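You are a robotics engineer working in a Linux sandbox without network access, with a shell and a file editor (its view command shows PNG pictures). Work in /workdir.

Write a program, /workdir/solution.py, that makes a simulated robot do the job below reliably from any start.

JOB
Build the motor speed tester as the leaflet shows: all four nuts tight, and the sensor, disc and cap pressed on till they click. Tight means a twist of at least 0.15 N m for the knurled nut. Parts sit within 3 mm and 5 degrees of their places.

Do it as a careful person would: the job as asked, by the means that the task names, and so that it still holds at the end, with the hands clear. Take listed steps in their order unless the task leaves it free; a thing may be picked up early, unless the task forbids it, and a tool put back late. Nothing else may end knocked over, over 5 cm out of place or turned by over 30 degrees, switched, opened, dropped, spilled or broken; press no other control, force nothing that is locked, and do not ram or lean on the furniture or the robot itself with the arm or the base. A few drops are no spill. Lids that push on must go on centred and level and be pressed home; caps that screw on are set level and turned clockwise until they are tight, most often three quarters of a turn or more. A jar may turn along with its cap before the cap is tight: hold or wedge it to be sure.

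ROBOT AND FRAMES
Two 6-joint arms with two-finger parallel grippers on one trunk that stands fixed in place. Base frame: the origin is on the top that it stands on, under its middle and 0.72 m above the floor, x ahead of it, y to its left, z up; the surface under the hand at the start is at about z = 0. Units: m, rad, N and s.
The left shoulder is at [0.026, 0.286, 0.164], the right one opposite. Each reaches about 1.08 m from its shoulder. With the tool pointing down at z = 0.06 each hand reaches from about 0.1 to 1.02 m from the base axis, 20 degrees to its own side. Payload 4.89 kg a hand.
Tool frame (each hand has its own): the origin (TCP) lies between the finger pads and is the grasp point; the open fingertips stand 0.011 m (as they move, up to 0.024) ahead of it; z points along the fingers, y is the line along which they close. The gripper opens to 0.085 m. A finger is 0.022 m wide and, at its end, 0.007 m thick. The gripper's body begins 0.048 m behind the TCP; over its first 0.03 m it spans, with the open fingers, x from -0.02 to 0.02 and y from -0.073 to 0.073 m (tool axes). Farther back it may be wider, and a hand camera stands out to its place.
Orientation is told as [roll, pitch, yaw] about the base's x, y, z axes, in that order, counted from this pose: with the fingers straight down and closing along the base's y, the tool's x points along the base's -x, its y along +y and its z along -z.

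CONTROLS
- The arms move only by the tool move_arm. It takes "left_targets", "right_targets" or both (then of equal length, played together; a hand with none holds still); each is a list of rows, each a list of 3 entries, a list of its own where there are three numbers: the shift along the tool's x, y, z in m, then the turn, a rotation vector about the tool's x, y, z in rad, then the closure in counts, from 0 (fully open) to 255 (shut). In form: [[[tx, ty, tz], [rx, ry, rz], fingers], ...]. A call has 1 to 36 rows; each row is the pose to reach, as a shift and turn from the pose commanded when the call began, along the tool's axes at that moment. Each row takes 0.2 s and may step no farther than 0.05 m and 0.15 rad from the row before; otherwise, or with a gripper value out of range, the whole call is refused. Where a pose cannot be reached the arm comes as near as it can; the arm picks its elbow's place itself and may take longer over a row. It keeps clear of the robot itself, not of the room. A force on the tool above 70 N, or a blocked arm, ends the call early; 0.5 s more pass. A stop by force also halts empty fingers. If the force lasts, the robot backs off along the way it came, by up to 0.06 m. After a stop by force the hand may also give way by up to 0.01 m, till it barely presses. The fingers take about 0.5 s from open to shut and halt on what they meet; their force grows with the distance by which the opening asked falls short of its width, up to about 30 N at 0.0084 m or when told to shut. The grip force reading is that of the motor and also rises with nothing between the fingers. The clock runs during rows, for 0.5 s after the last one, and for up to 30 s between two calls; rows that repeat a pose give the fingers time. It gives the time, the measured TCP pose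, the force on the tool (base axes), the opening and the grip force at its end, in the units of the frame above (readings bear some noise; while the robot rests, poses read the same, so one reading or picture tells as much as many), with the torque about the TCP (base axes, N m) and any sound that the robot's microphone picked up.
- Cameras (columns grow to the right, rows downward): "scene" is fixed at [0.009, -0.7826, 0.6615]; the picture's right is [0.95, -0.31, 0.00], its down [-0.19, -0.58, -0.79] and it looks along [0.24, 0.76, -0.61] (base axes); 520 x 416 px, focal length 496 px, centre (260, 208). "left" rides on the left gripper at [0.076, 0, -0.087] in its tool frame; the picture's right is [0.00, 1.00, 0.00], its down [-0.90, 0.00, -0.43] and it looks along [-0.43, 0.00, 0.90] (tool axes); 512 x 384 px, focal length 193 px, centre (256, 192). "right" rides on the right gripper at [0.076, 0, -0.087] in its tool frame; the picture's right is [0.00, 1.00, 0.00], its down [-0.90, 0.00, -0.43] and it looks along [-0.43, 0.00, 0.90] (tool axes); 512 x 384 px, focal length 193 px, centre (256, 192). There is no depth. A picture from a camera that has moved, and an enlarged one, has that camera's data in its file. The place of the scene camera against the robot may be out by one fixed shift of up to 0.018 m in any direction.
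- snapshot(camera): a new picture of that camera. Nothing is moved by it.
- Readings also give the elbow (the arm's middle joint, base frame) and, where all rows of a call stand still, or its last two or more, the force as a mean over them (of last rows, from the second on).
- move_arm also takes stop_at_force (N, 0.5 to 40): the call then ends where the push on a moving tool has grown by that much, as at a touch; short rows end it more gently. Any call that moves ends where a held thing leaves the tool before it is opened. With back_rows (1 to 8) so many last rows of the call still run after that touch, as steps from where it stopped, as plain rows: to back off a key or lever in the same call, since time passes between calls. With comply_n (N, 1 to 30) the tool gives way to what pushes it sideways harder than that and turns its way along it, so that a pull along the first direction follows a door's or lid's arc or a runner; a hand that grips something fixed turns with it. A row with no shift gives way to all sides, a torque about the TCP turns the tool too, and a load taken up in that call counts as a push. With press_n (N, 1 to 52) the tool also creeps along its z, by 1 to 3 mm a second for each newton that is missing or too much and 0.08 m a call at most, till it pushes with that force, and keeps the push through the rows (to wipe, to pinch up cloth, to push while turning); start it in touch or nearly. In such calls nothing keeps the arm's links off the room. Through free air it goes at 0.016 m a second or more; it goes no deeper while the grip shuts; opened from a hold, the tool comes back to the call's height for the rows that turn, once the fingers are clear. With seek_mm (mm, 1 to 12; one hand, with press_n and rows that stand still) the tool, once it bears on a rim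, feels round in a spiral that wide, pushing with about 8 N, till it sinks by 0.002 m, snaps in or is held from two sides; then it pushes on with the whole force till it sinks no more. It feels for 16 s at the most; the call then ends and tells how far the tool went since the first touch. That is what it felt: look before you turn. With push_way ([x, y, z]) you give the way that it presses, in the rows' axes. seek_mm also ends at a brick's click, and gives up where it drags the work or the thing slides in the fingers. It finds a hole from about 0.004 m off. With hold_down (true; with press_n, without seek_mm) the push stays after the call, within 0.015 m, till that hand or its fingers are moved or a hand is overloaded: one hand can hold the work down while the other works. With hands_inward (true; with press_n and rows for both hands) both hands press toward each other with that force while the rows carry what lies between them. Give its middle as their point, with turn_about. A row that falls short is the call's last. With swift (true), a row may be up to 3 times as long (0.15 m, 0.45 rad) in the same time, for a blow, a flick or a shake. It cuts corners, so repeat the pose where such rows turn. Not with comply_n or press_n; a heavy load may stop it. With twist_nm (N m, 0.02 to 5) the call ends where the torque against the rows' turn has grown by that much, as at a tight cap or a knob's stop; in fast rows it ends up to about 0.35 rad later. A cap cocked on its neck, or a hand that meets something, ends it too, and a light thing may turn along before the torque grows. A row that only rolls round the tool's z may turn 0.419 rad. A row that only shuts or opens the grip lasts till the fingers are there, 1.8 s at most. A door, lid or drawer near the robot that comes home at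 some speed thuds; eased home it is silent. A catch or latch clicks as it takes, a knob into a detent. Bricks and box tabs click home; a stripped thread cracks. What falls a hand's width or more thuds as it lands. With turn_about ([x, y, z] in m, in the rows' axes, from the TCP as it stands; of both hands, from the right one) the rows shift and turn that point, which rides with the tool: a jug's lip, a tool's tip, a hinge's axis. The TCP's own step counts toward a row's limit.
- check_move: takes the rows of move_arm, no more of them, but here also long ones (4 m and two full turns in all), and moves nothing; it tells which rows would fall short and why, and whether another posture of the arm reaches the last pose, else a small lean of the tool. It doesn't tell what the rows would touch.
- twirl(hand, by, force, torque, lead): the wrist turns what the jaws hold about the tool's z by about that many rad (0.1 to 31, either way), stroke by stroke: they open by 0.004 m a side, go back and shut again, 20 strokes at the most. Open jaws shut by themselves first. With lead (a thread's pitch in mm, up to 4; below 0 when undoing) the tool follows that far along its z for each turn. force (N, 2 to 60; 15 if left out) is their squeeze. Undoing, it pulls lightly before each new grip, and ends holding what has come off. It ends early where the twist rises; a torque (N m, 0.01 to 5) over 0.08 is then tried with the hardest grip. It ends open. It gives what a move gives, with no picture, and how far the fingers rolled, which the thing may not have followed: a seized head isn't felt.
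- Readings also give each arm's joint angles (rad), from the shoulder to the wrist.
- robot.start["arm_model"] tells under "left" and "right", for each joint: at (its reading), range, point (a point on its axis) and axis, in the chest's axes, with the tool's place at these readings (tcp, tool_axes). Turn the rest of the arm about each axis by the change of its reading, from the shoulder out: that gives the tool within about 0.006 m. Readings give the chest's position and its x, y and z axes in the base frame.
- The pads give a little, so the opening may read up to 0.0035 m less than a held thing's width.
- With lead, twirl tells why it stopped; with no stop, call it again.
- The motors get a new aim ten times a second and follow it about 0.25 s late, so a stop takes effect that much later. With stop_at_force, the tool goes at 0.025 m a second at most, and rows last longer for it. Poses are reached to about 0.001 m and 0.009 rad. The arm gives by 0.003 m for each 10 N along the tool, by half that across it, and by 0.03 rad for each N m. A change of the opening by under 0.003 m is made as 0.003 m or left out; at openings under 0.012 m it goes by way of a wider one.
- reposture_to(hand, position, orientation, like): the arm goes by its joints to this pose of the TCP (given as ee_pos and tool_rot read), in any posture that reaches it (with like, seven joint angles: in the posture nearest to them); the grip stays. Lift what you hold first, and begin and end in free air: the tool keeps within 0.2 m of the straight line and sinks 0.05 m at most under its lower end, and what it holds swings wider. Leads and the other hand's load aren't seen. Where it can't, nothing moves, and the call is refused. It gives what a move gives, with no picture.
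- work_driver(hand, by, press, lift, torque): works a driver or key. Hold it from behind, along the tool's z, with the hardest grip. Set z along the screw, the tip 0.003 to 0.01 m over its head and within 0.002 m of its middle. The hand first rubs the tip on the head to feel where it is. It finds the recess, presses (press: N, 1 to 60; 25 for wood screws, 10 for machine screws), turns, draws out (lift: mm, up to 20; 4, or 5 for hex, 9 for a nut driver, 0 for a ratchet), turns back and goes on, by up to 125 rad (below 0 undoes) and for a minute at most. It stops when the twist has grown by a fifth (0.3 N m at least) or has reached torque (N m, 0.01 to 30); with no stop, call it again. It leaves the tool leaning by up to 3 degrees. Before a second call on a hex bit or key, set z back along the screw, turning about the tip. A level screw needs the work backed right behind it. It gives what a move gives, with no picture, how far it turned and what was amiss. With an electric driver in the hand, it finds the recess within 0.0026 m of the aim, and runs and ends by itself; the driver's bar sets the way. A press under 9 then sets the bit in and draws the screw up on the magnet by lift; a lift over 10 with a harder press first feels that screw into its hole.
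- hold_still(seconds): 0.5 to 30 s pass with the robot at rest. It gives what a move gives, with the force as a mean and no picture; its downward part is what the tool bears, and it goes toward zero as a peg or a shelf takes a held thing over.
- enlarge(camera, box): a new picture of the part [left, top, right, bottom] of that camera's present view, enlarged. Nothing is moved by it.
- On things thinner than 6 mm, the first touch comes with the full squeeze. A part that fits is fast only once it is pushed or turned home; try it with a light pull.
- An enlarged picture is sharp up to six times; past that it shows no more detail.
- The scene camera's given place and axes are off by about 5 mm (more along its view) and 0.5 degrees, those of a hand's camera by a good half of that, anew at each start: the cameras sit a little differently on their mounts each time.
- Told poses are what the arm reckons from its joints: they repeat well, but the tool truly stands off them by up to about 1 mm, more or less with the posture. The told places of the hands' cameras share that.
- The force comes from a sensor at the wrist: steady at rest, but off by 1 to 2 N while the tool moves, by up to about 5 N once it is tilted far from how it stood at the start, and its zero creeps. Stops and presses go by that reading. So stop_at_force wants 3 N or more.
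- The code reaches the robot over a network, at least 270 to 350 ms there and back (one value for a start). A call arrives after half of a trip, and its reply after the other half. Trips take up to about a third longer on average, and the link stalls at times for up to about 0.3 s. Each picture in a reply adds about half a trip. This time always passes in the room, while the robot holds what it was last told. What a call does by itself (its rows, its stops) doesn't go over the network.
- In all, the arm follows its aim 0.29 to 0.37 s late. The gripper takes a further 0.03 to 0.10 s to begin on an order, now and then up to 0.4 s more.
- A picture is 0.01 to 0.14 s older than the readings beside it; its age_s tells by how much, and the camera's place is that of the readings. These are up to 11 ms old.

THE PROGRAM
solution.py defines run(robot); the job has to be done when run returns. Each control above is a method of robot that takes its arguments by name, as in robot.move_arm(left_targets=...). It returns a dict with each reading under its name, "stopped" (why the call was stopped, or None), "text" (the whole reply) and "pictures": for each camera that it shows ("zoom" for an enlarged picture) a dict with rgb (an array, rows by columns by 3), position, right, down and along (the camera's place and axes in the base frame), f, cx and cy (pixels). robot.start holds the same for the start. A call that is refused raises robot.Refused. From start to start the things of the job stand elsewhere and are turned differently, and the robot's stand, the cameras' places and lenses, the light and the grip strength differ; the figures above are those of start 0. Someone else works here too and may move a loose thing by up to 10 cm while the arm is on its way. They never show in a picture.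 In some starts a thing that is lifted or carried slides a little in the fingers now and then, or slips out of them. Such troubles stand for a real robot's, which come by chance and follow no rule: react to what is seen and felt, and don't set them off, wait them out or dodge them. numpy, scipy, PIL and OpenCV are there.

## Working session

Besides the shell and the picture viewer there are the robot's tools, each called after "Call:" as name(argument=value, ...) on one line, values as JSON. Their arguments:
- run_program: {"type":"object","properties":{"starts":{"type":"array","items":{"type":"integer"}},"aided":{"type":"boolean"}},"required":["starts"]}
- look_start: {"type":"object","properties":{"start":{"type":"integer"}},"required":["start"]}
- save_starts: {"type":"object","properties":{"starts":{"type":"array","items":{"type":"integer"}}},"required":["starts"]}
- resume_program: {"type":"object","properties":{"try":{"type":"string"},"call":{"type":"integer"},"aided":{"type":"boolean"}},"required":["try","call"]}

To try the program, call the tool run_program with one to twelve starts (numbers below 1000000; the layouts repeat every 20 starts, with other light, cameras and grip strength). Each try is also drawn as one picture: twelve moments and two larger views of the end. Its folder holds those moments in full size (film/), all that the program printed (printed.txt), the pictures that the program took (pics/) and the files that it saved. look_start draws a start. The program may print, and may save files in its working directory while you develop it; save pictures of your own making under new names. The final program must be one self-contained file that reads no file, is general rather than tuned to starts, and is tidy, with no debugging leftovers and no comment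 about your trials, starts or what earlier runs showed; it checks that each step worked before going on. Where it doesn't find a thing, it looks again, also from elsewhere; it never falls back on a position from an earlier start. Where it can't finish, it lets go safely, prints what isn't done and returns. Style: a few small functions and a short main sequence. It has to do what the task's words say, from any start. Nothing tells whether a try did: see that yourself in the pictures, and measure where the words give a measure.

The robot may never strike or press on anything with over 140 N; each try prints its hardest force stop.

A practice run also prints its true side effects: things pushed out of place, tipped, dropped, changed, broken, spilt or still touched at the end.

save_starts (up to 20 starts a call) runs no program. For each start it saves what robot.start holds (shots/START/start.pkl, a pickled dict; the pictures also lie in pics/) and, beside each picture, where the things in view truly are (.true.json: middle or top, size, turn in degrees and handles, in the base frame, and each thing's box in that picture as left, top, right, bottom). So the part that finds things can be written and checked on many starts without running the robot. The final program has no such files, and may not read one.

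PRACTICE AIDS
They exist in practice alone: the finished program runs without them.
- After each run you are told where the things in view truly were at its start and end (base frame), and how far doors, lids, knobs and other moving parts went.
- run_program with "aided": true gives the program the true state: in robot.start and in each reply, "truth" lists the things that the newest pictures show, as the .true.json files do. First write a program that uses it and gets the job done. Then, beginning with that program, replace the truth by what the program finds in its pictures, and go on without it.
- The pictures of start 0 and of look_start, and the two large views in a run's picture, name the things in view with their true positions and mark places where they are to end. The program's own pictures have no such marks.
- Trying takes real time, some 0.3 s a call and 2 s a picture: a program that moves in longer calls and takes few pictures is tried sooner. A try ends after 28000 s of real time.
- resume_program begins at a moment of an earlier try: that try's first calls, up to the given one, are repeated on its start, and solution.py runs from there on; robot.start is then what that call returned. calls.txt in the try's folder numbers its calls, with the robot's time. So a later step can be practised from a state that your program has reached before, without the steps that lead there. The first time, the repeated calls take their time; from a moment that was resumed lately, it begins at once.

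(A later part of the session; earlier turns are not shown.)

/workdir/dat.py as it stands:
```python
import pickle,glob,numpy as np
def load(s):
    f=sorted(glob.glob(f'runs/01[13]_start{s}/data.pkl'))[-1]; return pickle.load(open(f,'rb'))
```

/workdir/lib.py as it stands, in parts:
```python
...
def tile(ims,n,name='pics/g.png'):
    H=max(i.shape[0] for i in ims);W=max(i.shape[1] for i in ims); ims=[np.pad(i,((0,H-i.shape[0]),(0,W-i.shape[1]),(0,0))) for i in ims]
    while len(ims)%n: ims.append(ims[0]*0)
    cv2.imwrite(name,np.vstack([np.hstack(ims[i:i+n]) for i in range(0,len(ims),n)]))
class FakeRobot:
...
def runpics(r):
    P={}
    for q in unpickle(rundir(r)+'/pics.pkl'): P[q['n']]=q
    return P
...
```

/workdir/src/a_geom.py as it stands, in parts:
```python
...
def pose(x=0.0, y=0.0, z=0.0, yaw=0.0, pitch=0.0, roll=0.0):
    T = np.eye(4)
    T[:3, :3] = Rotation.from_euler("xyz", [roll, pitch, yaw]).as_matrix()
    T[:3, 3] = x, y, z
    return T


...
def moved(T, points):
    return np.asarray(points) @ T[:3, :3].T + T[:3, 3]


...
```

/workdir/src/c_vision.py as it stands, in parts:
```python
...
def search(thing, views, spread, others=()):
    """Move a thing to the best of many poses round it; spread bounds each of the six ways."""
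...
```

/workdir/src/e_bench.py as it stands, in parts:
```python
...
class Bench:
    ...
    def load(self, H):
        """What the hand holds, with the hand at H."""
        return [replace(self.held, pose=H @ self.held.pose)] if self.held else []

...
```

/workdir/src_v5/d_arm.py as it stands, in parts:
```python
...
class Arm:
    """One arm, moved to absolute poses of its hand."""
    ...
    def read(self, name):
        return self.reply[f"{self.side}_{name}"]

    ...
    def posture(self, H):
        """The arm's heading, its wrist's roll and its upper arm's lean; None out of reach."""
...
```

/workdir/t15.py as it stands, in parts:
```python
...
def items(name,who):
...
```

```bash
cd /workdir && cat src/g_build.py; cat dev.py; cat x_fall2.py; cat lean.py; cat lib.py
```

```text
# ---------------------------------------------------------------- building

@dataclass(eq=False)
class Step:
    """A part, the part that takes it, its seat there, and how deep it goes in.

    Proud is how far above its seat it comes to rest before it is screwed or pressed home.
    """
    shape: Shape
    host: Shape
    seat: np.ndarray
    ways_round: int
    depth: float
    proud: float = 0.0


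POST_STEPS = [Step(POST, BASE, pose(x / 1000, y / 1000, 0.014), 4, 0.106, 0.001) for x, y in STUDS]
STEPS = (POST_STEPS + [Step(PLATE, BASE, pose(z=0.104), 2, 0.016)]
         + [Step(NUT, BASE, pose(x / 1000, y / 1000, 0.112), 24, 0.008, 0.0055) for x, y in STUDS]
         + [Step(MOTOR, PLATE, pose(z=-0.061), 1, 0.076),
            Step(SENSOR, PLATE, pose(-0.039, 0, 0.001), 2, 0.007, 0.002),
            Step(DISC, MOTOR, pose(z=0.086), 1, 0.032, 0.002),
            Step(CAP, DISC, pose(z=0.018), 24, 0.014, 0.002)])
ATTEMPTS = 7


def seats(bench, step):
    """The poses in which the step's part may end."""
    host = next(thing for thing in bench.tester if thing.shape is step.host)
    return [host.pose @ step.seat @ pose(yaw=2 * PI * k / step.ways_round) for k in range(step.ways_round)]


def nearest_seat(bench, step, P):
    return min(seats(bench, step), key=lambda seat: abs(yaw_of(inv(seat) @ P)))


def height(bench, step):
    """How far the held part is above its seat."""
    return (bench.load(bench.arm.hand)[0].pose - seats(bench, step)[0])[2, 3]


def easiest_seat(bench, step, hand, width):
    """The seat that is easiest to serve with the hand so placed on the part, or None."""
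    options = [(strain(bench, seat @ hand, width + 0.008), seat) for seat in seats(bench, step)]
    cost, seat = min(options, key=lambda option: option[0])
    return seat if cost < np.inf else None


def fetch(bench, step, again):
    """Take up the step's part in such a way that it can go on its seat; if need be, stand it up first."""
    for part in bench.find_all(step.shape, fell=again):
        for _ in range(8):
            if part.shape is step.shape:
                leans = LEANS[:5] if step.shape is PLATE else [0]
                for grip in ranked_grips(bench, part, *(grips(part.shape, lean) for lean in leans)):
                    if easiest_seat(bench, step, grip.pose, grip.width) is not None:
                        return pick(bench, part, grip)
            placed = tip_up(bench, part) or move_aside(bench, part)
            part = placed and bench.find(placed)
            if not part:
                break
    raise Failed(f"no {step.shape.name} is to be seen within reach")


def line_up(bench, step):
    """Bring the held part just over its seat, going by fresh pictures of both."""
    def over_seat(height):
        return raised(nearest_seat(bench, step, seat) @ inv(bench.held.pose), step.depth + height)

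    seat = easiest_seat(bench, step, inv(bench.held.pose), bench.arm.read("opening"))
    if seat is None:
        raise Failed(f"the {step.shape.name} can't be brought to its seat")
    H = over_seat(0.03)
    if step.shape.radius > 0.04:
        H = max((H @ pose(y=aside) for aside in (0.085, -0.085)),
                key=lambda P: bench.allows(P) * bench.clearance(P))
    bench.go(H)
    bench.follow_tester()
    measure_held(bench)
    if apart(H, over_seat(0)) > 0.01:
        bench.arm.straight(over_seat(0.03))
    bench.arm.straight(over_seat(0.005))


def lower(bench, step):
    """Lower the part on to its seat, feeling for the hole wherever it catches."""
    arm = bench.arm
    for _ in range(4):
        arm.straight(raised(arm.aim, -height(bench, step) - 0.004), stop_at_force=8)
        before = height(bench, step)
        bench.robot.note("LEFT", step.shape.name, (1000 * step_to(nearest_seat(bench, step, bench.load(arm.hand)[0].pose), bench.load(arm.hand)[0].pose)).round(1))
        if before < step.proud + 0.0025:
            return
        arm.press(15, seek_mm=4)
        bench.robot.note("SOUGHT", step.shape.name, (1000 * step_to(nearest_seat(bench, step, bench.load(arm.hand)[0].pose), bench.load(arm.hand)[0].pose)).round(1))
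        if before - height(bench, step) < 0.001:
            measure_held(bench)
    raise Failed(f"the {step.shape.name} does not go in")


def tighten(bench, step):
    """Run the nut down its stud until it is both down and tight."""
    arm = bench.arm
    for _ in range(6):
        arm.hear(bench.robot.twirl(hand=arm.side, by=31, torque=0.25, lead=1.0))
        bench.robot.note("TWIRLED", height(bench, step) * 1000, arm.reply["stopped"])
        if "twist" in (arm.reply["stopped"] or "") and height(bench, step) < 0.0025:
            return
        z = arm.aim[2, 3] + max(0, 0.001 - height(bench, step))
        arm.straight(pose(*seats(bench, step)[0][:2, 3], z, yaw_of(arm.aim)))
    raise Failed("the nut does not come tight")


def click_home(bench, step):
    """Press the held part on until it clicks."""
    arm = bench.arm
    for force in 35, 50:
        arm.press(force)
        bench.robot.note("PRESSED", step.shape.name, height(bench, step) * 1000, arm.sounds)
        if re.search("snap|click", " ".join(arm.sounds)):
            return
    raise Failed(f"the {step.shape.name} did not click")


def look_at_seat(bench, step):
    """The step's part as it is seen on its seat, or None."""
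    shape = step.shape
    bench.tester.append(Thing(shape, seats(bench, step)[0]))
    try:
        part = bench.inspect(bench.tester[-1], (0.004, 0.004, 0.008 * (shape is not NUT), 0, 0, shape.play[5]))
        if not part or part.score < SURE and not (shape is NUT and bench.view.shows_colour(part)):
            return None
        if shape is not PLATE:
            bench.follow_tester()
        return part
    finally:
        bench.tester.pop()


def take_at_seat(bench, step):
    """Take hold of the part again if it is on its seat already, and turn it square."""
    part = look_at_seat(bench, step)
    for grip in ranked_grips(bench, part, grips(step.shape)) if part else []:
        bench.held = grasp(bench, part, grip)
        seat = nearest_seat(bench, step, part.pose)
        if abs(yaw_of(inv(seat) @ part.pose)) > 0.03 and step.ways_round < 24:
            bench.arm.straight(raised(seat, height(bench, step)) @ inv(bench.held.pose))
        return True
    return False


def confirm(bench, step, foot):
    """See that the part, let go of at this pose, sits in its place; then count it to the tester."""
    part = look_at_seat(bench, step)
    if not part:
        raise Failed(f"the {step.shape.name} is not on its seat")
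    seat = nearest_seat(bench, step, foot)
    miss = step_to(seat, part.pose)
    askew = wrap(miss[5], step.shape.period) if step.shape.period else 0
    bench.robot.note("CONFIRM", step.shape.name, (miss[:3] * 1000).round(1), np.degrees(askew).round(1))
    if np.hypot(*miss[:2]) > 0.0027 or miss[2] > 0.003 or abs(askew) > 0.055:
        raise Failed(f"the {step.shape.name} does not sit true")
    bench.tester.append(Thing(step.shape, seat @ pose(*miss[:2], 0, askew)))
    bench.arm.sounds.clear()


def turned_posts(bench):
    """The steps whose posts no longer stand square, before the plate covers them."""
    bench.go(bench.viewpoint(bench.deck()))
    bench.follow_tester()
    for step in POST_STEPS:
        seat = seats(bench, step)[0]
        post = min(bench.tester, key=lambda thing: apart(thing.pose, seat))
        seen = bench.spot(post, (0.003, 0.003, 0, 0, 0, 0.7))
        if not seen or abs(wrap(yaw_of(inv(seat) @ seen.pose), PI / 2)) > 0.07:
            bench.tester.remove(post)
            return [step]
    return []


def fit(bench, step, again):
    """Take the step's part, set it on its seat, make it fast, and see that it sits there."""
    if bench.held or not (again and take_at_seat(bench, step)):
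        if not bench.held:
            fetch(bench, step, again)
        line_up(bench, step)
        bench.arm.sounds.clear()
    lower(bench, step)
    foot = bench.load(bench.arm.hand)[0].pose
    if step.shape is NUT:
        tighten(bench, step)
    if step.shape in (SENSOR, DISC, CAP):
        click_home(bench, step)
    let_go(bench)
    confirm(bench, step, foot)


def back_off(bench):
    """Draw the hand back, letting go of whatever does not come along."""
    arm = bench.arm
    with suppress(Failed):
        if bench.held and arm.read("opening") > 0.003:
            if arm.straight(raised(arm.aim, 0.04), stop_at_force=12):
                return
    let_go(bench)


def get_ready(bench, step, mishaps):
    """Know how things stand. After a mishap, draw back and look round anew."""
    if mishaps:
        back_off(bench)
    if mishaps or not bench.survey:
        bench.idle.stand_aside()
        bench.take_stock()
    if bench.held and (mishaps % 2 == 0 or bench.held.shape is not step.shape or tilt_of(bench.held.pose) > 0.1):
        put_down(bench)
    if not bench.held:
        make_room(bench)


def withdraw(bench):
    """Put down what the hand still holds, and lift the hand clear."""
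    with suppress(Failed, bench.robot.Refused):
        back_off(bench)
        if bench.held:
            put_down(bench)
        bench.arm.straight(raised(bench.arm.aim, max(0, 0.28 - bench.arm.aim[2, 3])))


def run(robot):
    bench, todo, begun, mishaps = Bench(robot), list(STEPS), [], 0
    while todo and mishaps < ATTEMPTS and len(begun) < 3 * len(STEPS):
        try:
            get_ready(bench, todo[0], mishaps)
            if not begun and not bench.held:
                gather(bench)
            if todo[0].shape is PLATE and not bench.held:
                todo[:0] = turned_posts(bench)
            begun.append(todo[0])
            fit(bench, todo[0], again=begun.count(todo[0]) > 1)
            todo, mishaps = todo[1:], 0
        except (Failed, robot.Refused) as trouble:
            print(f"While at the {todo[0].shape.name}: {trouble}.")
            mishaps += 1
    withdraw(bench)
    print("Not fitted: " + ", ".join(step.shape.name for step in todo) if todo else "The tester is built.")


# ---------------------------------------------------------------- development only
import resource as _res, pickle as _pk, time as _time, traceback as _tb, sys as _sys
_R=[None]
def _fmt(x):
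    if isinstance(x,Thing):
        P=x.pose; return f"<{x.shape.name} {(P[:3,3]*1000).round(1).tolist()} yaw{np.degrees(yaw_of(P)):.1f} tilt{np.degrees(tilt_of(P)):.1f} s{x.score:.2f}>"
    if isinstance(x,np.ndarray): return str(x.round(4).tolist())
    return str(x)
class _Logged:
    def __init__(s, robot):
        s._r=robot; s.start=robot.start; s.Refused=robot.Refused; s._n=0; s._f=open('log.txt','w'); s.truth=robot.start.get('truth'); s.last=None
    def note(s,*a):
        print('##',*map(_fmt,a),file=s._f,flush=True)
    def __getattr__(s,name):
        fn=getattr(s._r,name)
        def call(**kw):
            s._n+=1
            short={k:(f'{len(v)} rows last {np.round(v[-1][0],4).tolist()} {np.round(v[-1][1],3).tolist()} {v[-1][2]}' if k.endswith('targets') else v) for k,v in kw.items()}
            st=[f.name for f in _tb.extract_stack()[:-1] if f.name not in('w','run','call','follow','<module>','<listcomp>') and 'solution' in f.filename]
            print(f'[{s._n}] {name} {short} <{"/".join(st[-3:])}> cpu={_time.process_time():.0f} rss={_res.getrusage(0).ru_maxrss//1024}',file=s._f)
            try: r=fn(**kw)
            except Exception as e:
                print('   EXC',e,file=s._f,flush=True); raise
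            side=next((k[:-8] for k in kw if k.endswith('_targets')),kw.get('hand'))
            skip=('joint angles','elbow','chest')+(('left_' if side=='right' else 'right_',) if side else ())
            if name not in('snapshot','enlarge'): print('    '+' | '.join(l for l in r['text'].split('\n') if l and not any(k in l for k in skip)).replace(f'{side}_',''),file=s._f,flush=True)
            for k,p in r.get('pictures',{}).items():
                q={a:b for a,b in p.items()}; q['rgb']=cv2.imencode('.jpg',p['rgb'][...,::-1],[1,97])[1]; q['n']=s._n; q['kind']=k; q['truth']=r.get('truth'); q['hand']=s.last
                with open('pics.pkl','ab') as f: _pk.dump(q,f)
            if 'left_ee_pos' in r: s.last={k:v for k,v in r.items() if k.startswith(('left_','right_'))}
            if r.get('truth'): s.truth=r['truth']
            return r
        return call
_vinit=View.__init__
def _vi(s,picture,mount,cover=()):
    _vinit(s,picture,mount,cover); s.n=_R[0]._n if _R[0] else 0
View.__init__=_vi
_measure=measure
def measure(thing,views,spread=None,others=()):
    r=_measure(thing,views,spread,others)
    if _QUIET is not None: _QUIET.append(r)
    elif thing.shape is not LEAFLET:
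        d=step_to(thing.pose@thing.pivot,r.pose@thing.pivot)
        _R[0].note('M',_sys._getframe(2 if _sys._getframe(1).f_code.co_name=='spot' else 1).f_code.co_name,[v.n for v in views],r,'d',(d[:3]*1000).round(1),np.degrees(d[3:]).round(1))
        with open('fits.pkl','ab') as f: _pk.dump(dict(who=_sys._getframe(1).f_code.co_name,n=[v.n for v in views],name=_KN.get(thing.shape,thing.shape.name),before=thing.pose,pose=r.pose,pivot=thing.pivot,score=r.score,mount=views[0].mount.copy(),spread=spread,others=[(o.shape.name,o.pose) for o in others]),f)
    return r
_cal=calibrate
def calibrate(thing,views):
    _cal(thing,views); _R[0].note('CAL',thing,(views[0].mount*1000).round(1))
_km=key_merits
def key_merits(thing,views):
    r=_km(thing,views); _R[0].note('KEY',thing.shape.name,np.sort(r[1])[::-1][:3].round(2)); return r
def _finit(s,*a):
    Exception.__init__(s,*a); _R[0].note('FAILED',*a)
Failed.__init__=_finit
class _P(_pk.Pickler):
    def persistent_id(s,o):
        if isinstance(o,Shape) and o.name!='hand': return ('shape',next(k for k,v in globals().items() if v is o))
        if isinstance(o,_Logged): return ('robot',)
        if isinstance(o,(Bench,Arm,Thing,View)) and False: return None
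        if isinstance(o,type) and o.__module__==__name__: return ('cls',o.__name__)
        if isinstance(o,Survey):
            e,seen=o.edges(0.0); return ('survey',o.grid[0,0],o.grid.shape,np.packbits(seen&(np.linalg.norm(cv2.blur(e,(2,2)),axis=2)<.4)))
class _U(_pk.Unpickler):
    def persistent_load(s,p):
        if p[0]=='shape': return globals()[p[1]]
        if p[0]=='cls': return globals()[p[1]]
        if p[0]=='survey':
            o=Survey([],0); n,m,_=p[2]; o.grid=p[1]+CELL*np.dstack(np.meshgrid(np.arange(m),np.arange(n))); o.layers[0.0]=np.zeros((n,m,2),np.float32),np.unpackbits(p[3])[:n*m].reshape(n,m)>0; return o
        return _R[0] if p[0]=='robot' else None
def _state(bench):
    import copy
    b=copy.copy(bench); b.view=None; b.marks=np.float16(b.marks).round(1); b.arm=copy.copy(b.arm); b.idle=copy.copy(b.idle); b.arm.reply=b.idle.reply=None
    b.lens=copy.copy(b.lens); b.lens.colour=b.lens.tone=b.lens.field=None; b.lens.clear=np.uint8(b.lens.clear)
    import io,zlib
    h=io.BytesIO(); _P(h).dump(b); open(f'state_{_R[0]._n}.z','wb').write(zlib.compress(h.getvalue()))
_fit=fit
def fit(bench,step,again):
    _R[0].note('STEP',len(bench.tester),step.shape.name,'after call',_R[0]._n,'t',bench.arm.reply['time']); _state(bench)
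    if _STOP and len(bench.tester)>=_STOP: raise _Stop
    return _fit(bench,step,again)
class _Stop(Exception): pass
_STOP=None
_ts=Bench.take_stock
def _ts2(s):
    _ts(s); _R[0].note('STOCK',*[f'{t.shape.name[:5]}({t.pose[0,3]*1000:.0f},{t.pose[1,3]*1000:.0f}){t.score:.2f}' for t in s.loose if t.shape is not POST])
Bench.take_stock=_ts2
_RESUME=None
_Bench=Bench
_binit=Bench.__init__
def _bi(s,robot):
    if _RESUME is None: return _binit(s,robot)
    import io,zlib,base64
    b=_U(io.BytesIO(zlib.decompress(base64.b64decode(_RESUME[1])))).load(); robot._n=_RESUME[0]
    b.arm.reply=b.idle.reply=robot.start; robot.last={k:v for k,v in robot.start.items() if k.startswith(('left_','right_'))}
    s.__dict__.update(b.__dict__); s.__dict__.setdefault('rounds',1); s.__dict__.setdefault('tried',[]); STEPS[:]=STEPS[len(s.tester)-1:]
    s.survey.candidates=lambda *a:[]
Bench.__init__=_bi
_run=run
def run(robot):
    _R[0]=_Logged(robot)
    with suppress(_Stop): _run(_R[0])
_KN={v:k for k,v in list(globals().items()) if isinstance(v,Fallen)}
def _fmt(x,_f=_fmt): return _f(x).replace(x.shape.name,_KN[x.shape]) if isinstance(x,Thing) and x.shape in _KN else _f(x)
_rec=Bench.recognise
def _rec2(s,shape,place):
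    global _QUIET
    _QUIET=[]
    try: r=_rec(s,shape,place)
    finally: q,_QUIET=_QUIET,None
    _R[0].note('RECOG',_R[0]._n,shape.name,(place[:2,3]*1000).round(),r,[(_KN.get(t.shape,'UP'),round(float(t.score),2)) for t in sorted(q,key=lambda t:-t.score)[:3]]); return r
Bench.recognise=_rec2
_QUIET=None
_pd=put_down
def put_down(bench,keep_free=()):
    r=_pd(bench,keep_free); _R[0].note('PUT',r); return r
ATTEMPTS=3
_NM={POST:'square post',NUT:'knurled nut',SENSOR:'speed sensor',CAP:'shaft cap',MOTOR:'test motor',DISC:'striped disc',PLATE:'top plate'}
def _tr(shape): return [(t['centre'],t['tilt']) for t in _R[0].truth if t['name']==_NM[shape]]
_P0={POST:.2,PLATE:.25,NUT:.6}; _DROP=[None]; _DONE=[]; _DICE=[None]
def tighten(bench,step): bench.arm.hear(bench.robot.twirl(hand=bench.arm.side,by=3,torque=.25,lead=1.0))
def turned_posts(bench): return []
_travel=Arm.travel
def _trav(s,path):
    if _DROP[0] is None: return _travel(s,path)
    shape,_DROP[0]=_DROP[0],None
    k=int(_DICE[0].integers(1,len(path)+1)); k0=max(0,k-20); s.follow(path[:k0])
    part=(path+path[-1:]*3)[k0:k+3]; rows=s.rows(part); w=s.read('opening')+.012
    for row in rows[s.side+'_targets'][k-k0:]: row[2]=int(255*(1-min(w,.085)/.085))
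    s.opening=min(w,.085); r=s.robot.move_arm(**rows); s.reply=r; s.aim=s.hand
    _R[0].note('DROPPED',shape.name,f'{k}/{len(path)}',s.hand[:3,3].round(3)); _B[0].held=None; raise Failed('let fall')
Arm.travel=_trav
_lu=line_up; _B=[None]
def line_up(bench,step):
    if step not in _DONE:
        _DONE.append(step)
        if _DICE[0].random()<_P0.get(step.shape,.7): _DROP[0]=step.shape
    return _lu(bench,step)
def _run(robot):
    bench,todo,begun,mishaps=Bench(robot),list(STEPS),[],0; _B[0]=bench
    _DICE[0]=np.random.default_rng(int(robot.start['pictures']['scene']['rgb'].sum())%99991)
    while todo and len(begun)<50:
        try:
            get_ready(bench,todo[0],mishaps)
            if mishaps: robot.note('LANDED',todo[0].shape.name,_tr(todo[0].shape),'changes',[(P[:2,3]*1000).round().tolist() for P in bench.changes])
            if not begun and not bench.held: gather(bench)
            begun.append(todo[0]); fit(bench,todo[0],again=begun.count(todo[0])>1)
            robot.note('FITTED',todo[0].shape.name,mishaps); todo,mishaps=todo[1:],0
        except (Failed,robot.Refused) as e:
            _DROP[0]=None; robot.note('ERR',todo[0].shape.name,e); mishaps+=1
            if mishaps>ATTEMPTS:
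                lost=todo.pop(0).shape; robot.note('LOST',lost.name); mishaps=1
                if lost is PLATE: break
                if lost in(MOTOR,DISC): todo=[s for s in todo if s.shape is SENSOR]
    withdraw(bench)
_confirm=confirm
def confirm(bench,step,foot):
    if step.shape is not NUT: return _confirm(bench,step,foot)
    bench.tester.append(Thing(NUT,raised(seats(bench,step)[0],.004))); bench.arm.sounds.clear()
import re,sys,glob
for run in sys.argv[1:]:
  for f in sorted(glob.glob(f'runs/{run}_start*/log.txt')):
    L=open(f).read().split('\n'); k=0
    for i,l in enumerate(L):
        m=re.search(r'the \w+ ([\w ]+) (leant|struck|pressed|hit|bumped)[^|]*',l)
        if m or 'force on the tool' in l and 'changed by' not in l and 'stopped' in l:
            p=re.search(r'ee_pos: (\[.*?\]) \| tool_rot: (\[.*?\])',l); c=L[i-1]; k+=1
            if k<=5: print(f[5:17],c.split()[0],re.search('<(.*?)>',c)[1],p[1],p[2],m[0][:70] if m else re.search('stopped[^|]*',l)[0][:90])
import glob
for _f in sorted(glob.glob('/workdir/src/[a-y]_*.py')): exec(compile(open(_f).read(),_f,'exec'))
from dat import load
import pickle,time,sys
np.set_printoptions(precision=4,suppress=True,linewidth=170)
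def hand_of(pic):
    C=np.eye(4); C[:3]=np.transpose([pic[k] for k in("right","down","along","position")])
    M=np.eye(4); a=np.arctan2(.43,.9); M[:3]=np.array([[0,1,0],[np.cos(a),0,np.sin(a)],[np.sin(a),0,-np.cos(a)],[-.076,0,.087]]).T
    return C@inv(M)
def mkview(pic,mount=None,w=85): return View(pic,np.zeros(6) if mount is None else mount,[Thing(gripper(w),hand_of(pic))])
NAMES={'steel base':BASE,'top plate':PLATE,'square post':POST,'test motor':MOTOR,'speed sensor':SENSOR,'striped disc':DISC,'shaft cap':CAP,'knurled nut':NUT}
def show(view,things,scale=1):
    im=np.uint8(view.colour[...,::-1]).copy(); im[view.clear<.5]=im[view.clear<.5]//2+np.uint8([60,0,0])
    im=cv2.resize(im,None,fx=scale,fy=scale)
    for t in things:
        vis=view.visible(t)
        for (u,v),s in zip(view.pixels(moved(t.pose,t.shape.edges)),vis):
            if s: cv2.circle(im,(int(u*scale*8-4),int(v*scale*8-4)),8,(0,0,255),-1,cv2.LINE_AA,3)
    return im
def tile(ims,n,name='pics/g.png'):
    H=max(i.shape[0] for i in ims);W=max(i.shape[1] for i in ims); ims=[np.pad(i,((0,H-i.shape[0]),(0,W-i.shape[1]),(0,0))) for i in ims]
    while len(ims)%n: ims.append(ims[0]*0)
    cv2.imwrite(name,np.vstack([np.hstack(ims[i:i+n]) for i in range(0,len(ims),n)]))
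class FakeRobot:
    def __init__(s,n): s.start=pickle.load(open(f'/workdir/shots/{n%20}/start.pkl','rb'))
def armview(pic,mount,arm,w=85):
    H=hand_of(pic); v=View(pic,mount); v.mask([Thing(gripper(w),H)]+(arm.body(H) if arm.posture(H) else [])); return v
SH={(k if isinstance(s,Fallen) else s.name):s for k,s in list(globals().items()) if isinstance(s,Shape)}
def unpickle(f):
    out=[]
    try:
        with open(f,'rb') as h:
            while True: out.append(pickle.load(h))
    except (EOFError,FileNotFoundError): return out
def rundir(r): return sorted(glob.glob(f'/workdir/runs/*{r}') or glob.glob(f'/workdir/runs/*_start{r}'))[-1]
def runpics(r):
    P={}
    for q in unpickle(rundir(r)+'/pics.pkl'): P[q['n']]=q
    return P
def runfits(r): return unpickle(rundir(r)+'/fits.pkl')
def decode(q): return dict(q,rgb=cv2.imdecode(q['rgb'],1)[...,::-1].copy())
def handof(q):
    h=q['hand']; side=min(('left','right'),key=lambda s:np.linalg.norm(np.subtract(h[s+'_ee_pos'],q['position'])))
    return pose(*h[side+'_ee_pos'],*h[side+'_tool_rot'][::-1]),h[side+'_opening']
def runview(q,mount):
    H,w=handof(q); return View(decode(q),mount,[Thing(gripper(max(0,round(w*1000)-2)),H)])
```

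```bash
cd /workdir && python3 lean.py 027 026 024 022 021 | cut -c1-220; ls runs/027_start157 runs/027_start157/film; cat runs/027_start157/printed.txt | head -30
```

```text
027_start141 [482] go/_trav/travel [0.4577, 0.3244, 0.1426] [0.007, -0.026, 0.538] stopped in row 17 (left hand): the force on the tool passed its limit at 70 N (the reading
027_start141 [661] pick/grasp/straight [0.3578, 0.3704, 0.1094] [-0.001, 0.002, 1.33] stopped in row 3 (left hand): the force on the tool passed its limit at 70 N (the readings
027_start141 [663] pick/grasp/straight [0.3603, 0.3729, 0.1039] [-0.091, 0.009, 1.342] stopped in row 3 (left hand): the force on the tool passed its limit at 76 N (the readings
027_start141 [772] go/_trav/travel [0.4138, 0.2502, 0.1263] [0.098, 0.866, 0.442] stopped in row 11 (left hand): the force on the tool passed its limit at 72 N (the reading
027_start141 [808] pick/grasp/straight [0.4115, 0.2473, 0.1105] [0.059, 0.806, 0.395] stopped in row 3 (left hand): the force on the tool passed its limit at 76 N (the readings
027_start149 [506] go/_trav/travel [0.2621, -0.1947, 0.135] [0.014, -0.391, -0.546] stopped in row 18 (right hand): the force on the tool passed its limit at 70 N (the readin
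027_start150 [483] go/_trav/travel [0.0768, 0.8155, 0.0784] [0.005, 0.86, -3.135] the left upper arm leant on something, up to 4 N
027_start152 [63] go/_trav/travel [0.0814, 0.2819, 0.0738] [0.0, 0.848, -1.096] the left upper arm leant on something, up to 13 N
027_start152 [66] go/_trav/travel [0.276, 0.2375, 0.2809] [0.0, 0.18, 0.0] the left upper arm leant on something, up to 19 N
027_start152 [80] go/_trav/travel [0.0815, 0.2818, 0.0738] [0.002, 0.847, -1.095] the left upper arm leant on something, up to 15 N
027_start152 [83] go/_trav/travel [0.0816, 0.2823, 0.2581] [0.002, 0.847, -1.094] the left upper arm leant on something, up to 21 N 
027_start157 [324] put_down/put_down/straight [0.2601, 0.0595, 0.0714] [-0.009, -0.743, 1.051] the right forearm leant on something, up to 73 N 
027_start157 [341] put_down/put_down/straight [0.2814, 0.0109, 0.0709] [0.001, -0.743, 0.52] the right forearm leant on something, up to 70 N 
027_start157 [358] put_down/put_down/straight [0.281, 0.0109, 0.0706] [0.0, -0.741, 0.524] the right forearm leant on something, up to 71 N 
027_start157 [375] put_down/put_down/straight [0.2808, 0.0111, 0.0698] [0.005, -0.74, 0.519] the right forearm leant on something, up to 70 N 
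027_start157 [392] put_down/put_down/straight [0.2806, 0.0106, 0.0698] [0.005, -0.74, 0.52] the right forearm leant on something, up to 71 N 
026_start127 [169] go/_trav/travel [0.4098, 0.2228, 0.0964] [-0.101, 0.916, -0.079] the right forearm leant on something, up to 12 N
026_start127 [170] pick/grasp/straight [0.3499, 0.2192, 0.0493] [-0.105, 0.918, -0.082] the right forearm leant on something, up to 24 N
026_start127 [200] go/_trav/travel [0.4117, 0.2171, 0.0975] [0.005, 0.934, 0.005] the right forearm leant on something, up to 16 N
026_start127 [201] pick/grasp/straight [0.3508, 0.2159, 0.0499] [-0.002, 0.937, 0.002] the right forearm leant on something, up to 27 N
024_start102 [296] grasp/go/travel [0.5075, -0.3348, 0.1373] [0.003, 0.921, -0.611] the right wrist leant on something, up to 22 N 
024_start102 [297] back_off/let_go/set_fingers [0.508, -0.3349, 0.1373] [0.003, 0.921, -0.611] the right wrist leant on something, up to 9 N 
024_start102 [298] back_off/let_go/straight [0.5326, -0.3539, 0.1656] [-0.002, 0.934, -0.615] the right wrist leant on something, up to 71 N 
024_start102 [299] look_round/go/travel [0.5326, -0.3538, 0.1711] [-0.003, 0.934, -0.616] the right wrist leant on something, up to 20 N 
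024_start102 [301] back_off/let_go/straight [0.5175, -0.3535, 0.1746] [-0.011, 0.95, -0.621] the right wrist leant on something, up to 75 N 
024_start113 [232] recognise/go/travel [0.648, -0.1507, 0.2224] [0.049, 0.199, 0.528] the right wrist leant on something, up to 63 N 
024_start113 [255] recognise/go/travel [0.6404, -0.3325, 0.1974] [-0.024, 0.23, 0.143] the right wrist leant on something, up to 221 N 
024_start113 [257] back_off/let_go/straight [0.6362, -0.3292, 0.2487] [-0.021, 0.241, 0.145] the right wrist leant on something, up to 76 N 
024_start113 [274] recognise/go/travel [0.6783, -0.3738, 0.172] [-0.06, 0.061, -1.082] stopped in row 4 (right hand): the force on the tool passed its limit at 70 N (the reading
024_start114 [157] grasp/go/travel [0.4804, 0.3312, 0.1079] [0.0, 0.838, 0.26] the left wrist leant on something, up to 60 N 
runs/027_start157:
calls.txt
film
film.png
fits.pkl
log.txt
pics
pics.pkl
printed.txt
solution.py
state_108.z
state_135.z
state_163.z
state_190.z
state_226.z
state_244.z
state_26.z
state_268.z
state_48.z
state_68.z
state_88.z

runs/027_start157/film:
00_0s.png
01_48s.png
02_90s.png
03_128s.png
04_188s.png
05_269s.png
06_380s.png
07_542s.png
08_767s.png
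09_951s.png
10_1136s.png
11_1271s.png
```

```bash
cd /workdir && python3 - <<'E'
import pickle,numpy as np
s=pickle.load(open('shots/0/start.pkl','rb'))
np.set_printoptions(precision=4,suppress=True)
for side in('left','right'):
    m=s['arm_model'][side]
    for k,v in m.items(): print(side,k,np.round(v,4).tolist())
E
cat map.py; cat tab2.py
```

```text
left at [0.2506, 0.0885, 0.0, 1.5874, 1.6762, 1.5698, 0.248]
left range [[-2.9671, 2.9671], [-1.6581, 1.9548], [0.0, 0.0], [0.0349, 2.8623], [-1.1519, 4.7648], [-2.9671, 2.9671], [-3.0543, 3.0543]]
left point [[0.06, 0.42, 0.0], [0.0258, 0.2863, 0.0], [0.0258, 0.2863, 0.0], [0.0947, 0.4039, 0.4234], [0.4723, 0.3072, 0.3822], [0.4408, 0.1842, 0.3822], [0.5377, 0.1593, 0.2823]]
left axis [[0.0, 0.0, -1.0], [0.248, 0.9688, 0.0], [0.0, 0.0, 0.0], [0.248, 0.9688, 0.0], [-0.248, -0.9688, 0.0], [0.9688, -0.248, 0.0003], [0.0, 0.0011, 1.0]]
# map.py l l l : top view of layouts
from lib import *
from tab2 import truth
ims=[]
for l in map(int,sys.argv[1:]):
    yc=.5 if l in(1,5,6,10,12,14,19) else -.1
    im=np.full((400,480,3),255,np.uint8); S=500
    px=lambda p:np.int32(np.c_[240-(np.reshape(p,(-1,2))[:,1]-yc)*S,370-np.reshape(p,(-1,2))[:,0]*S])
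    for ax in (.06,.42),(.06,-.42):
        for r in .076,.215,.25: cv2.circle(im,tuple(map(int,px(ax)[0])),int(r*S),(180,180,180))
    for t in truth(l):
        P=pose(*t['centre'][:2],0,np.radians(t['yaw'])); sx,sy=np.array(t['size'][:2])/2
        c=(0,0,0) if t['name'] in NAMES else (150,150,255)
        cv2.polylines(im,[px(moved(P,np.c_[oblong(sx,sy),np.zeros(4)])[:,:2])],True,c)
        if t['name'] in NAMES and 'post' not in t['name']: cv2.putText(im,t['name'].split()[-1][:3],tuple(map(int,px(t['centre'][:2])[0])),0,.35,(200,0,0))
        if t['name']=='steel base':
            for q in px(moved(P,[(x/1000,y/1000,0) for x,y in STUDS])[:,:2]): cv2.circle(im,tuple(map(int,q)),2,(0,0,255),-1)
    cv2.putText(im,str(l),(5,20),0,.7,(0,0,0)); ims.append(im)
tile(ims,3)
from lib import *
import json,os
def truth(l):
    T=[]
    for s in (l,l+20):
        for f in glob.glob(f'shots/{s}/pics/*.true.json'):
            for t in json.load(open(f))['things']:
                if not any(u['name']==t['name'] and np.linalg.norm(np.subtract(u['centre'],t['centre']))<0.01 for u in T): T.append(t)
    if l<18:
        for t in load(40+l)['truth']:
            if t['name'] in NAMES and sum(u['name']==t['name'] for u in T)<(4 if t['name'] in('square post','knurled nut') else 1) and not any(u['name']==t['name'] and np.linalg.norm(np.subtract(u['centre'],t['centre']))<0.01 for u in T): T.append(t)
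    return T
if __name__=='__main__':
  for l in range(20):
    T=truth(l); yc=.5 if l in(1,5,6,10,12,14,19) else -.1
    ax=np.array([.06,.42 if yc>0 else -.42]); out=[]
    for t in T:
        if t['name'] not in NAMES: continue
        P=pose(*t['centre'][:2],0,np.radians(t['yaw']))
        pts=moved(P,[(x/1000,y/1000,0) for x,y in STUDS])[:,:2] if t['name']=='steel base' else P[None,:2,3]
        r=np.hypot(*(pts-ax).T); r2=np.hypot(*(pts-ax*[1,-1]).T).min()
        b=np.degrees(np.arctan2(*(P[:2,3]-ax)[::-1]))
        if t['name']=='steel base': out.insert(0,f"BASE({t['centre'][0]},{t['centre'][1]},{t['yaw']:.0f}) r{r.min():.2f}-{r.max():.2f}")
        elif r.min()<.26 or r.max()>.75: out.append(f"{t['name'].split()[-1]} r{r.min():.3f}@{b:.0f} y{t['yaw']:.0f}")
        if r2<.25 and t['foot_top_z'][1]>.05: out.append(f"IDLE {t['name']} {r2:.2f}")
    print(l,yc,sum(t['name'] in NAMES for t in T),' | '.join(out))
  print({(t['name'],t['foot_top_z'][1]) for l in range(20) for t in truth(l) if t['name'] not in NAMES})Traceback (most recent call last):
  File "<stdin>", line 6, in <module>
    return _wrapfunc(a, 'round', decimals=decimals, out=out)
    return _wrapit(obj, method, *args, **kwds)
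    result = getattr(arr, method)(*args, **kwds)
numpy._core._exceptions._UFuncOutputCastingError: Cannot cast ufunc 'multiply' output from dtype('float64') to dtype('bool') with casting rule 'same_kind'
```

```bash
cd /workdir && cat > t58.py <<'E'
from lib import *
import re
from tab2 import truth
def links(arm,H):
    heading,roll,lean=arm.posture(H)
    across=np.array([-np.sin(heading),np.cos(heading),0]); fw=np.array([np.cos(heading),np.sin(heading),0])
    ahead=np.cross(across,H[:3,2]); ahead/=np.linalg.norm(ahead)
    wrist=moved(H,[0,0,.242]); j4=wrist-.1*ahead; fold=j4-.134*arm.sign*across
    elbow=arm.shoulder+.425*(np.sin(lean)*fw+[0,0,np.cos(lean)])
    return dict(elbow=elbow,fold=fold,j4=j4,wrist=wrist,lean=lean,heading=heading)
if __name__=='__main__':
  for run,n in [('027_start157',324),('027_start157',341),('026_start127',169),('026_start127',170),('027_start150',483),('027_start152',63),('027_start152',66),('027_start152',83),('024_start114',157)]:
    L=open(f'runs/{run}/log.txt').read().split('\n'); i=next(i for i,l in enumerate(L) if l.startswith(f'[{n}]')); l=L[i+1]
    side=re.search(r'the (left|right) ',l)[1]; p=re.search(r'ee_pos: (\[.*?\]) \| tool_rot: (\[.*?\])',l)
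    H=pose(*eval(p[1]),*eval(p[2])[::-1]); arm=Arm(FakeRobot(int(run[-3:])),side)
    print(run,n,side,H[:3,3],{k:np.round(v,3).tolist() for k,v in links(arm,H).items()})
    P=runpics(run); q=P[max(k for k in P if k<=n and P[k]['truth'])]
    print('     ',[(t['name'],t['centre'][:2],t['foot_top_z'][1]) for t in q['truth'] if t['foot_top_z'][1]>.06 and t['name'] not in('square post','knurled nut')])
E
python3 t58.py
```

```text
027_start157 324 right [0.2601 0.0595 0.0714] {'elbow': [0.161, -0.304, 0.56], 'fold': [0.229, -0.225, 0.183], 'j4': [0.128, -0.138, 0.183], 'wrist': [0.177, -0.082, 0.25], 'lean': 0.369, 'heading': 0.855}
      [('steel base', [0.313, -0.153], 0.12), ('top plate', [0.313, -0.153], 0.119), ('test motor', [0.406, -0.284], 0.118)]
027_start157 341 right [0.2814 0.0109 0.0709] {'elbow': [0.145, -0.298, 0.562], 'fold': [0.206, -0.21, 0.185], 'j4': [0.096, -0.134, 0.185], 'wrist': [0.139, -0.071, 0.249], 'lean': 0.356, 'heading': 0.964}
      [('steel base', [0.313, -0.152], 0.12), ('top plate', [0.313, -0.153], 0.119), ('test motor', [0.406, -0.284], 0.118)]
026_start127 169 right [0.4098 0.2228 0.0964] {'elbow': [0.345, -0.171, 0.358], 'fold': [0.638, 0.085, 0.315], 'j4': [0.55, 0.186, 0.315], 'wrist': [0.602, 0.232, 0.243], 'lean': 1.096, 'heading': 0.718}
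      [('steel base', [0.362, -0.123], 0.12), ('test motor', [0.594, -0.378], 0.118)]
026_start127 170 right [0.3499 0.2192 0.0493] {'elbow': [0.317, -0.173, 0.395], 'fold': [0.584, 0.083, 0.266], 'j4': [0.491, 0.18, 0.266], 'wrist': [0.543, 0.229, 0.195], 'lean': 0.995, 'heading': 0.765}
      [('steel base', [0.362, -0.123], 0.12), ('test motor', [0.594, -0.378], 0.118)]
027_start150 483 left [0.0768 0.8155 0.0784] {'elbow': [0.02, 0.467, 0.584], 'fold': [-0.155, 0.668, 0.297], 'j4': [-0.054, 0.756, 0.297], 'wrist': [-0.107, 0.816, 0.236], 'lean': 0.146, 'heading': 2.287}
      [('steel base', [0.359, 0.481], 0.12), ('top plate', [0.359, 0.481], 0.119)]
027_start152 63 left [0.0814 0.2819 0.0738] {'elbow': [0.02, 0.461, 0.585], 'fold': [0.213, 0.263, 0.307], 'j4': [0.117, 0.169, 0.307], 'wrist': [0.164, 0.12, 0.234], 'lean': -0.134, 'heading': -0.799}
      [('steel base', [0.365, 0.519], 0.12), ('test motor', [0.465, 0.31], 0.118)]
027_start152 66 left [0.276  0.2375 0.2809] {'elbow': [-0.14, 0.456, 0.537], 'fold': [0.246, 0.387, 0.537], 'j4': [0.222, 0.255, 0.537], 'wrist': [0.319, 0.238, 0.519], 'lean': -0.498, 'heading': -0.177}
      [('steel base', [0.365, 0.519], 0.12), ('test motor', [0.465, 0.31], 0.118)]
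027_start152 83 left [0.0816 0.2823 0.2581] {'elbow': [-0.057, 0.54, 0.555], 'fold': [0.213, 0.263, 0.492], 'j4': [0.117, 0.17, 0.492], 'wrist': [0.164, 0.121, 0.418], 'lean': -0.406, 'heading': -0.798}
      [('steel base', [0.365, 0.519], 0.12), ('test motor', [0.465, 0.31], 0.118), ('striped disc', [0.407, 0.561], 0.258), ('speed tester leaflet', [0.633, 0.493], 0.265)]
024_start114 157 left [0.4804 0.3312 0.1079] {'elbow': [0.237, 0.448, 0.549], 'fold': [0.567, 0.499, 0.344], 'j4': [0.588, 0.367, 0.344], 'wrist': [0.654, 0.377, 0.27], 'lean': 0.436, 'heading': 0.155}
      [('steel base', [0.353, 0.487], 0.12), ('test motor', [0.31, 0.202], 0.118)]
```

View /workdir/runs/027_start157/film.png

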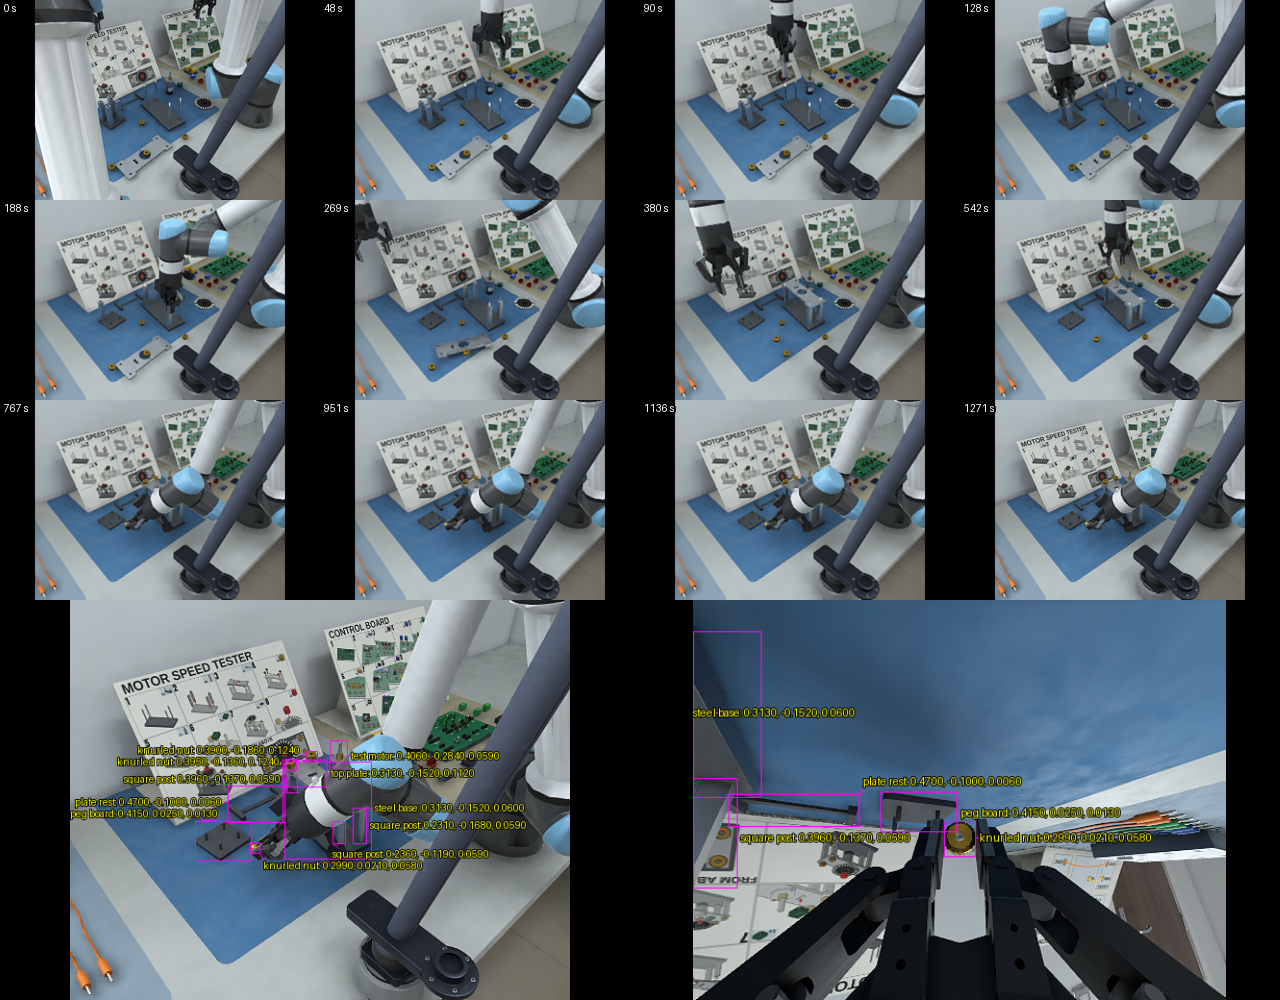

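```bash
cd /workdir && python3 - <<'E'
from lib import *
ims=[cv2.imread(f) for f in ['runs/027_start152/film/'+sorted(__import__('os').listdir('runs/027_start152/film'))[k] for k in (0,2)]+['shots/0/pics/000_scene.png','shots/17/pics/000_scene.png','shots/5/pics/000_scene.png','shots/12/pics/000_scene.png']]
tile(ims,3)
E
grep -n "^\[6[0-6]\]" -A1 runs/027_start152/log.txt | cut -c1-330
```

```text
115:[60] move_arm {'left_targets': '2 rows last [0.0, 0.0, -0.0] [0.0, -0.0, -0.0] 255'} <pick/grasp/set_fingers> cpu=31 rss=250
116-    time: 138.6 | ee_pos: [0.0822, 0.281, 0.0288] | tool_rot: [-0.002, 0.848, -1.096] | force: [0.3, -0.6, 0.9] | mean force: [0.39, -0.54, 1.05] | wrist_torque: [0.03, -0.05, 0.0] | opening: 0.0261 | grip_force: 31.0 | left joints allow a turn about the tool's z of: [2.793, -3.142]
117:[61] move_arm {'left_targets': '2 rows last [0.0188, -0.0, -0.0165] [0.0, 0.0, -0.0] 255', 'stop_at_force': 15} <move_aside/pick/straight> cpu=31 rss=250
118-    time: 140.9 | ee_pos: [0.0822, 0.2809, 0.0532] | tool_rot: [0.0, 0.848, -1.096] | force: [-0.3, -0.2, -0.3] | wrist_torque: [0.09, -0.05, -0.05] | opening: 0.0261 | grip_force: 30.6 | left joints allow a turn about the tool's z of: [2.793, -3.142]
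119:[62] move_arm {'left_targets': '3 rows last [0.0001, -0.0, -0.05] [-0.0, 0.0, 0.0] 255'} <move_aside/pick/straight> cpu=31 rss=250
120-    time: 142.5 | ee_pos: [0.0995, 0.2481, 0.0858] | tool_rot: [0.0, 0.85, -1.096] | force: [-0.6, -0.4, 0.5] | wrist_torque: [0.01, -0.12, -0.08] | opening: 0.0261 | grip_force: 31.3 | left joints allow a turn about the tool's z of: [2.793, -3.142]
121:[63] move_arm {'left_targets': '12 rows last [0.0157, -0.0003, 0.0368] [-0.001, 0.0, 0.001] 255'} <go/_trav/travel> cpu=34 rss=250
122-    time: 148.5 | ee_pos: [0.0814, 0.2819, 0.0738] | tool_rot: [0.0, 0.848, -1.096] | force: [-0.3, -0.5, 0.1] | wrist_torque: [0.06, -0.08, -0.02] | opening: 0.0264 | grip_force: 31.1 | left joints allow a turn about the tool's z of: [2.793, -3.142] | the left upper arm leant on something, up to 13 N
123:[64] move_arm {'left_targets': '3 rows last [-0.0376, -0.0, 0.033] [-0.0, 0.0, 0.0] 255', 'stop_at_force': 4} <put_down/put_down/straight> cpu=34 rss=250
124-    time: 150.3 | ee_pos: [0.0815, 0.2816, 0.0632] | tool_rot: [0.0, 0.848, -1.096] | force: [0.4, -0.5, 2.5] | wrist_torque: [-0.05, -0.08, 0.02] | opening: 0.0264 | grip_force: 31.0 | left joints allow a turn about the tool's z of: [2.793, -3.142] | stopped in row 1 (left hand): the force on the tool changed by as much as 
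--
127:[65] move_arm {'left_targets': '2 rows last [0.03, 0.0, -0.0265] [-0.0, 0.0, 0.0] 255', 'stop_at_force': 12} <get_ready/back_off/straight> cpu=34 rss=250
128-    time: 153.1 | ee_pos: [0.0815, 0.2816, 0.1027] | tool_rot: [0.0, 0.855, -1.096] | force: [-1.1, 0.4, -0.4] | wrist_torque: [0.03, -0.13, -0.1] | opening: 0.0264 | grip_force: 31.0 | left joints allow a turn about the tool's z of: [2.793, -3.142]
129:[66] move_arm {'left_targets': '17 rows last [0.0491, 0.1532, -0.2138] [0.55, -0.602, -0.97] 255'} <go/_trav/travel> cpu=34 rss=250
130-    time: 157.8 | ee_pos: [0.276, 0.2375, 0.2809] | tool_rot: [0.0, 0.18, 0.0] | force: [-0.8, -0.2, -0.1] | wrist_torque: [0.02, -0.1, 0.01] | opening: 0.0261 | grip_force: 30.3 | left joints allow a turn about the tool's z of: [3.142, -2.793] | the left upper arm leant on something, up to 19 N
```

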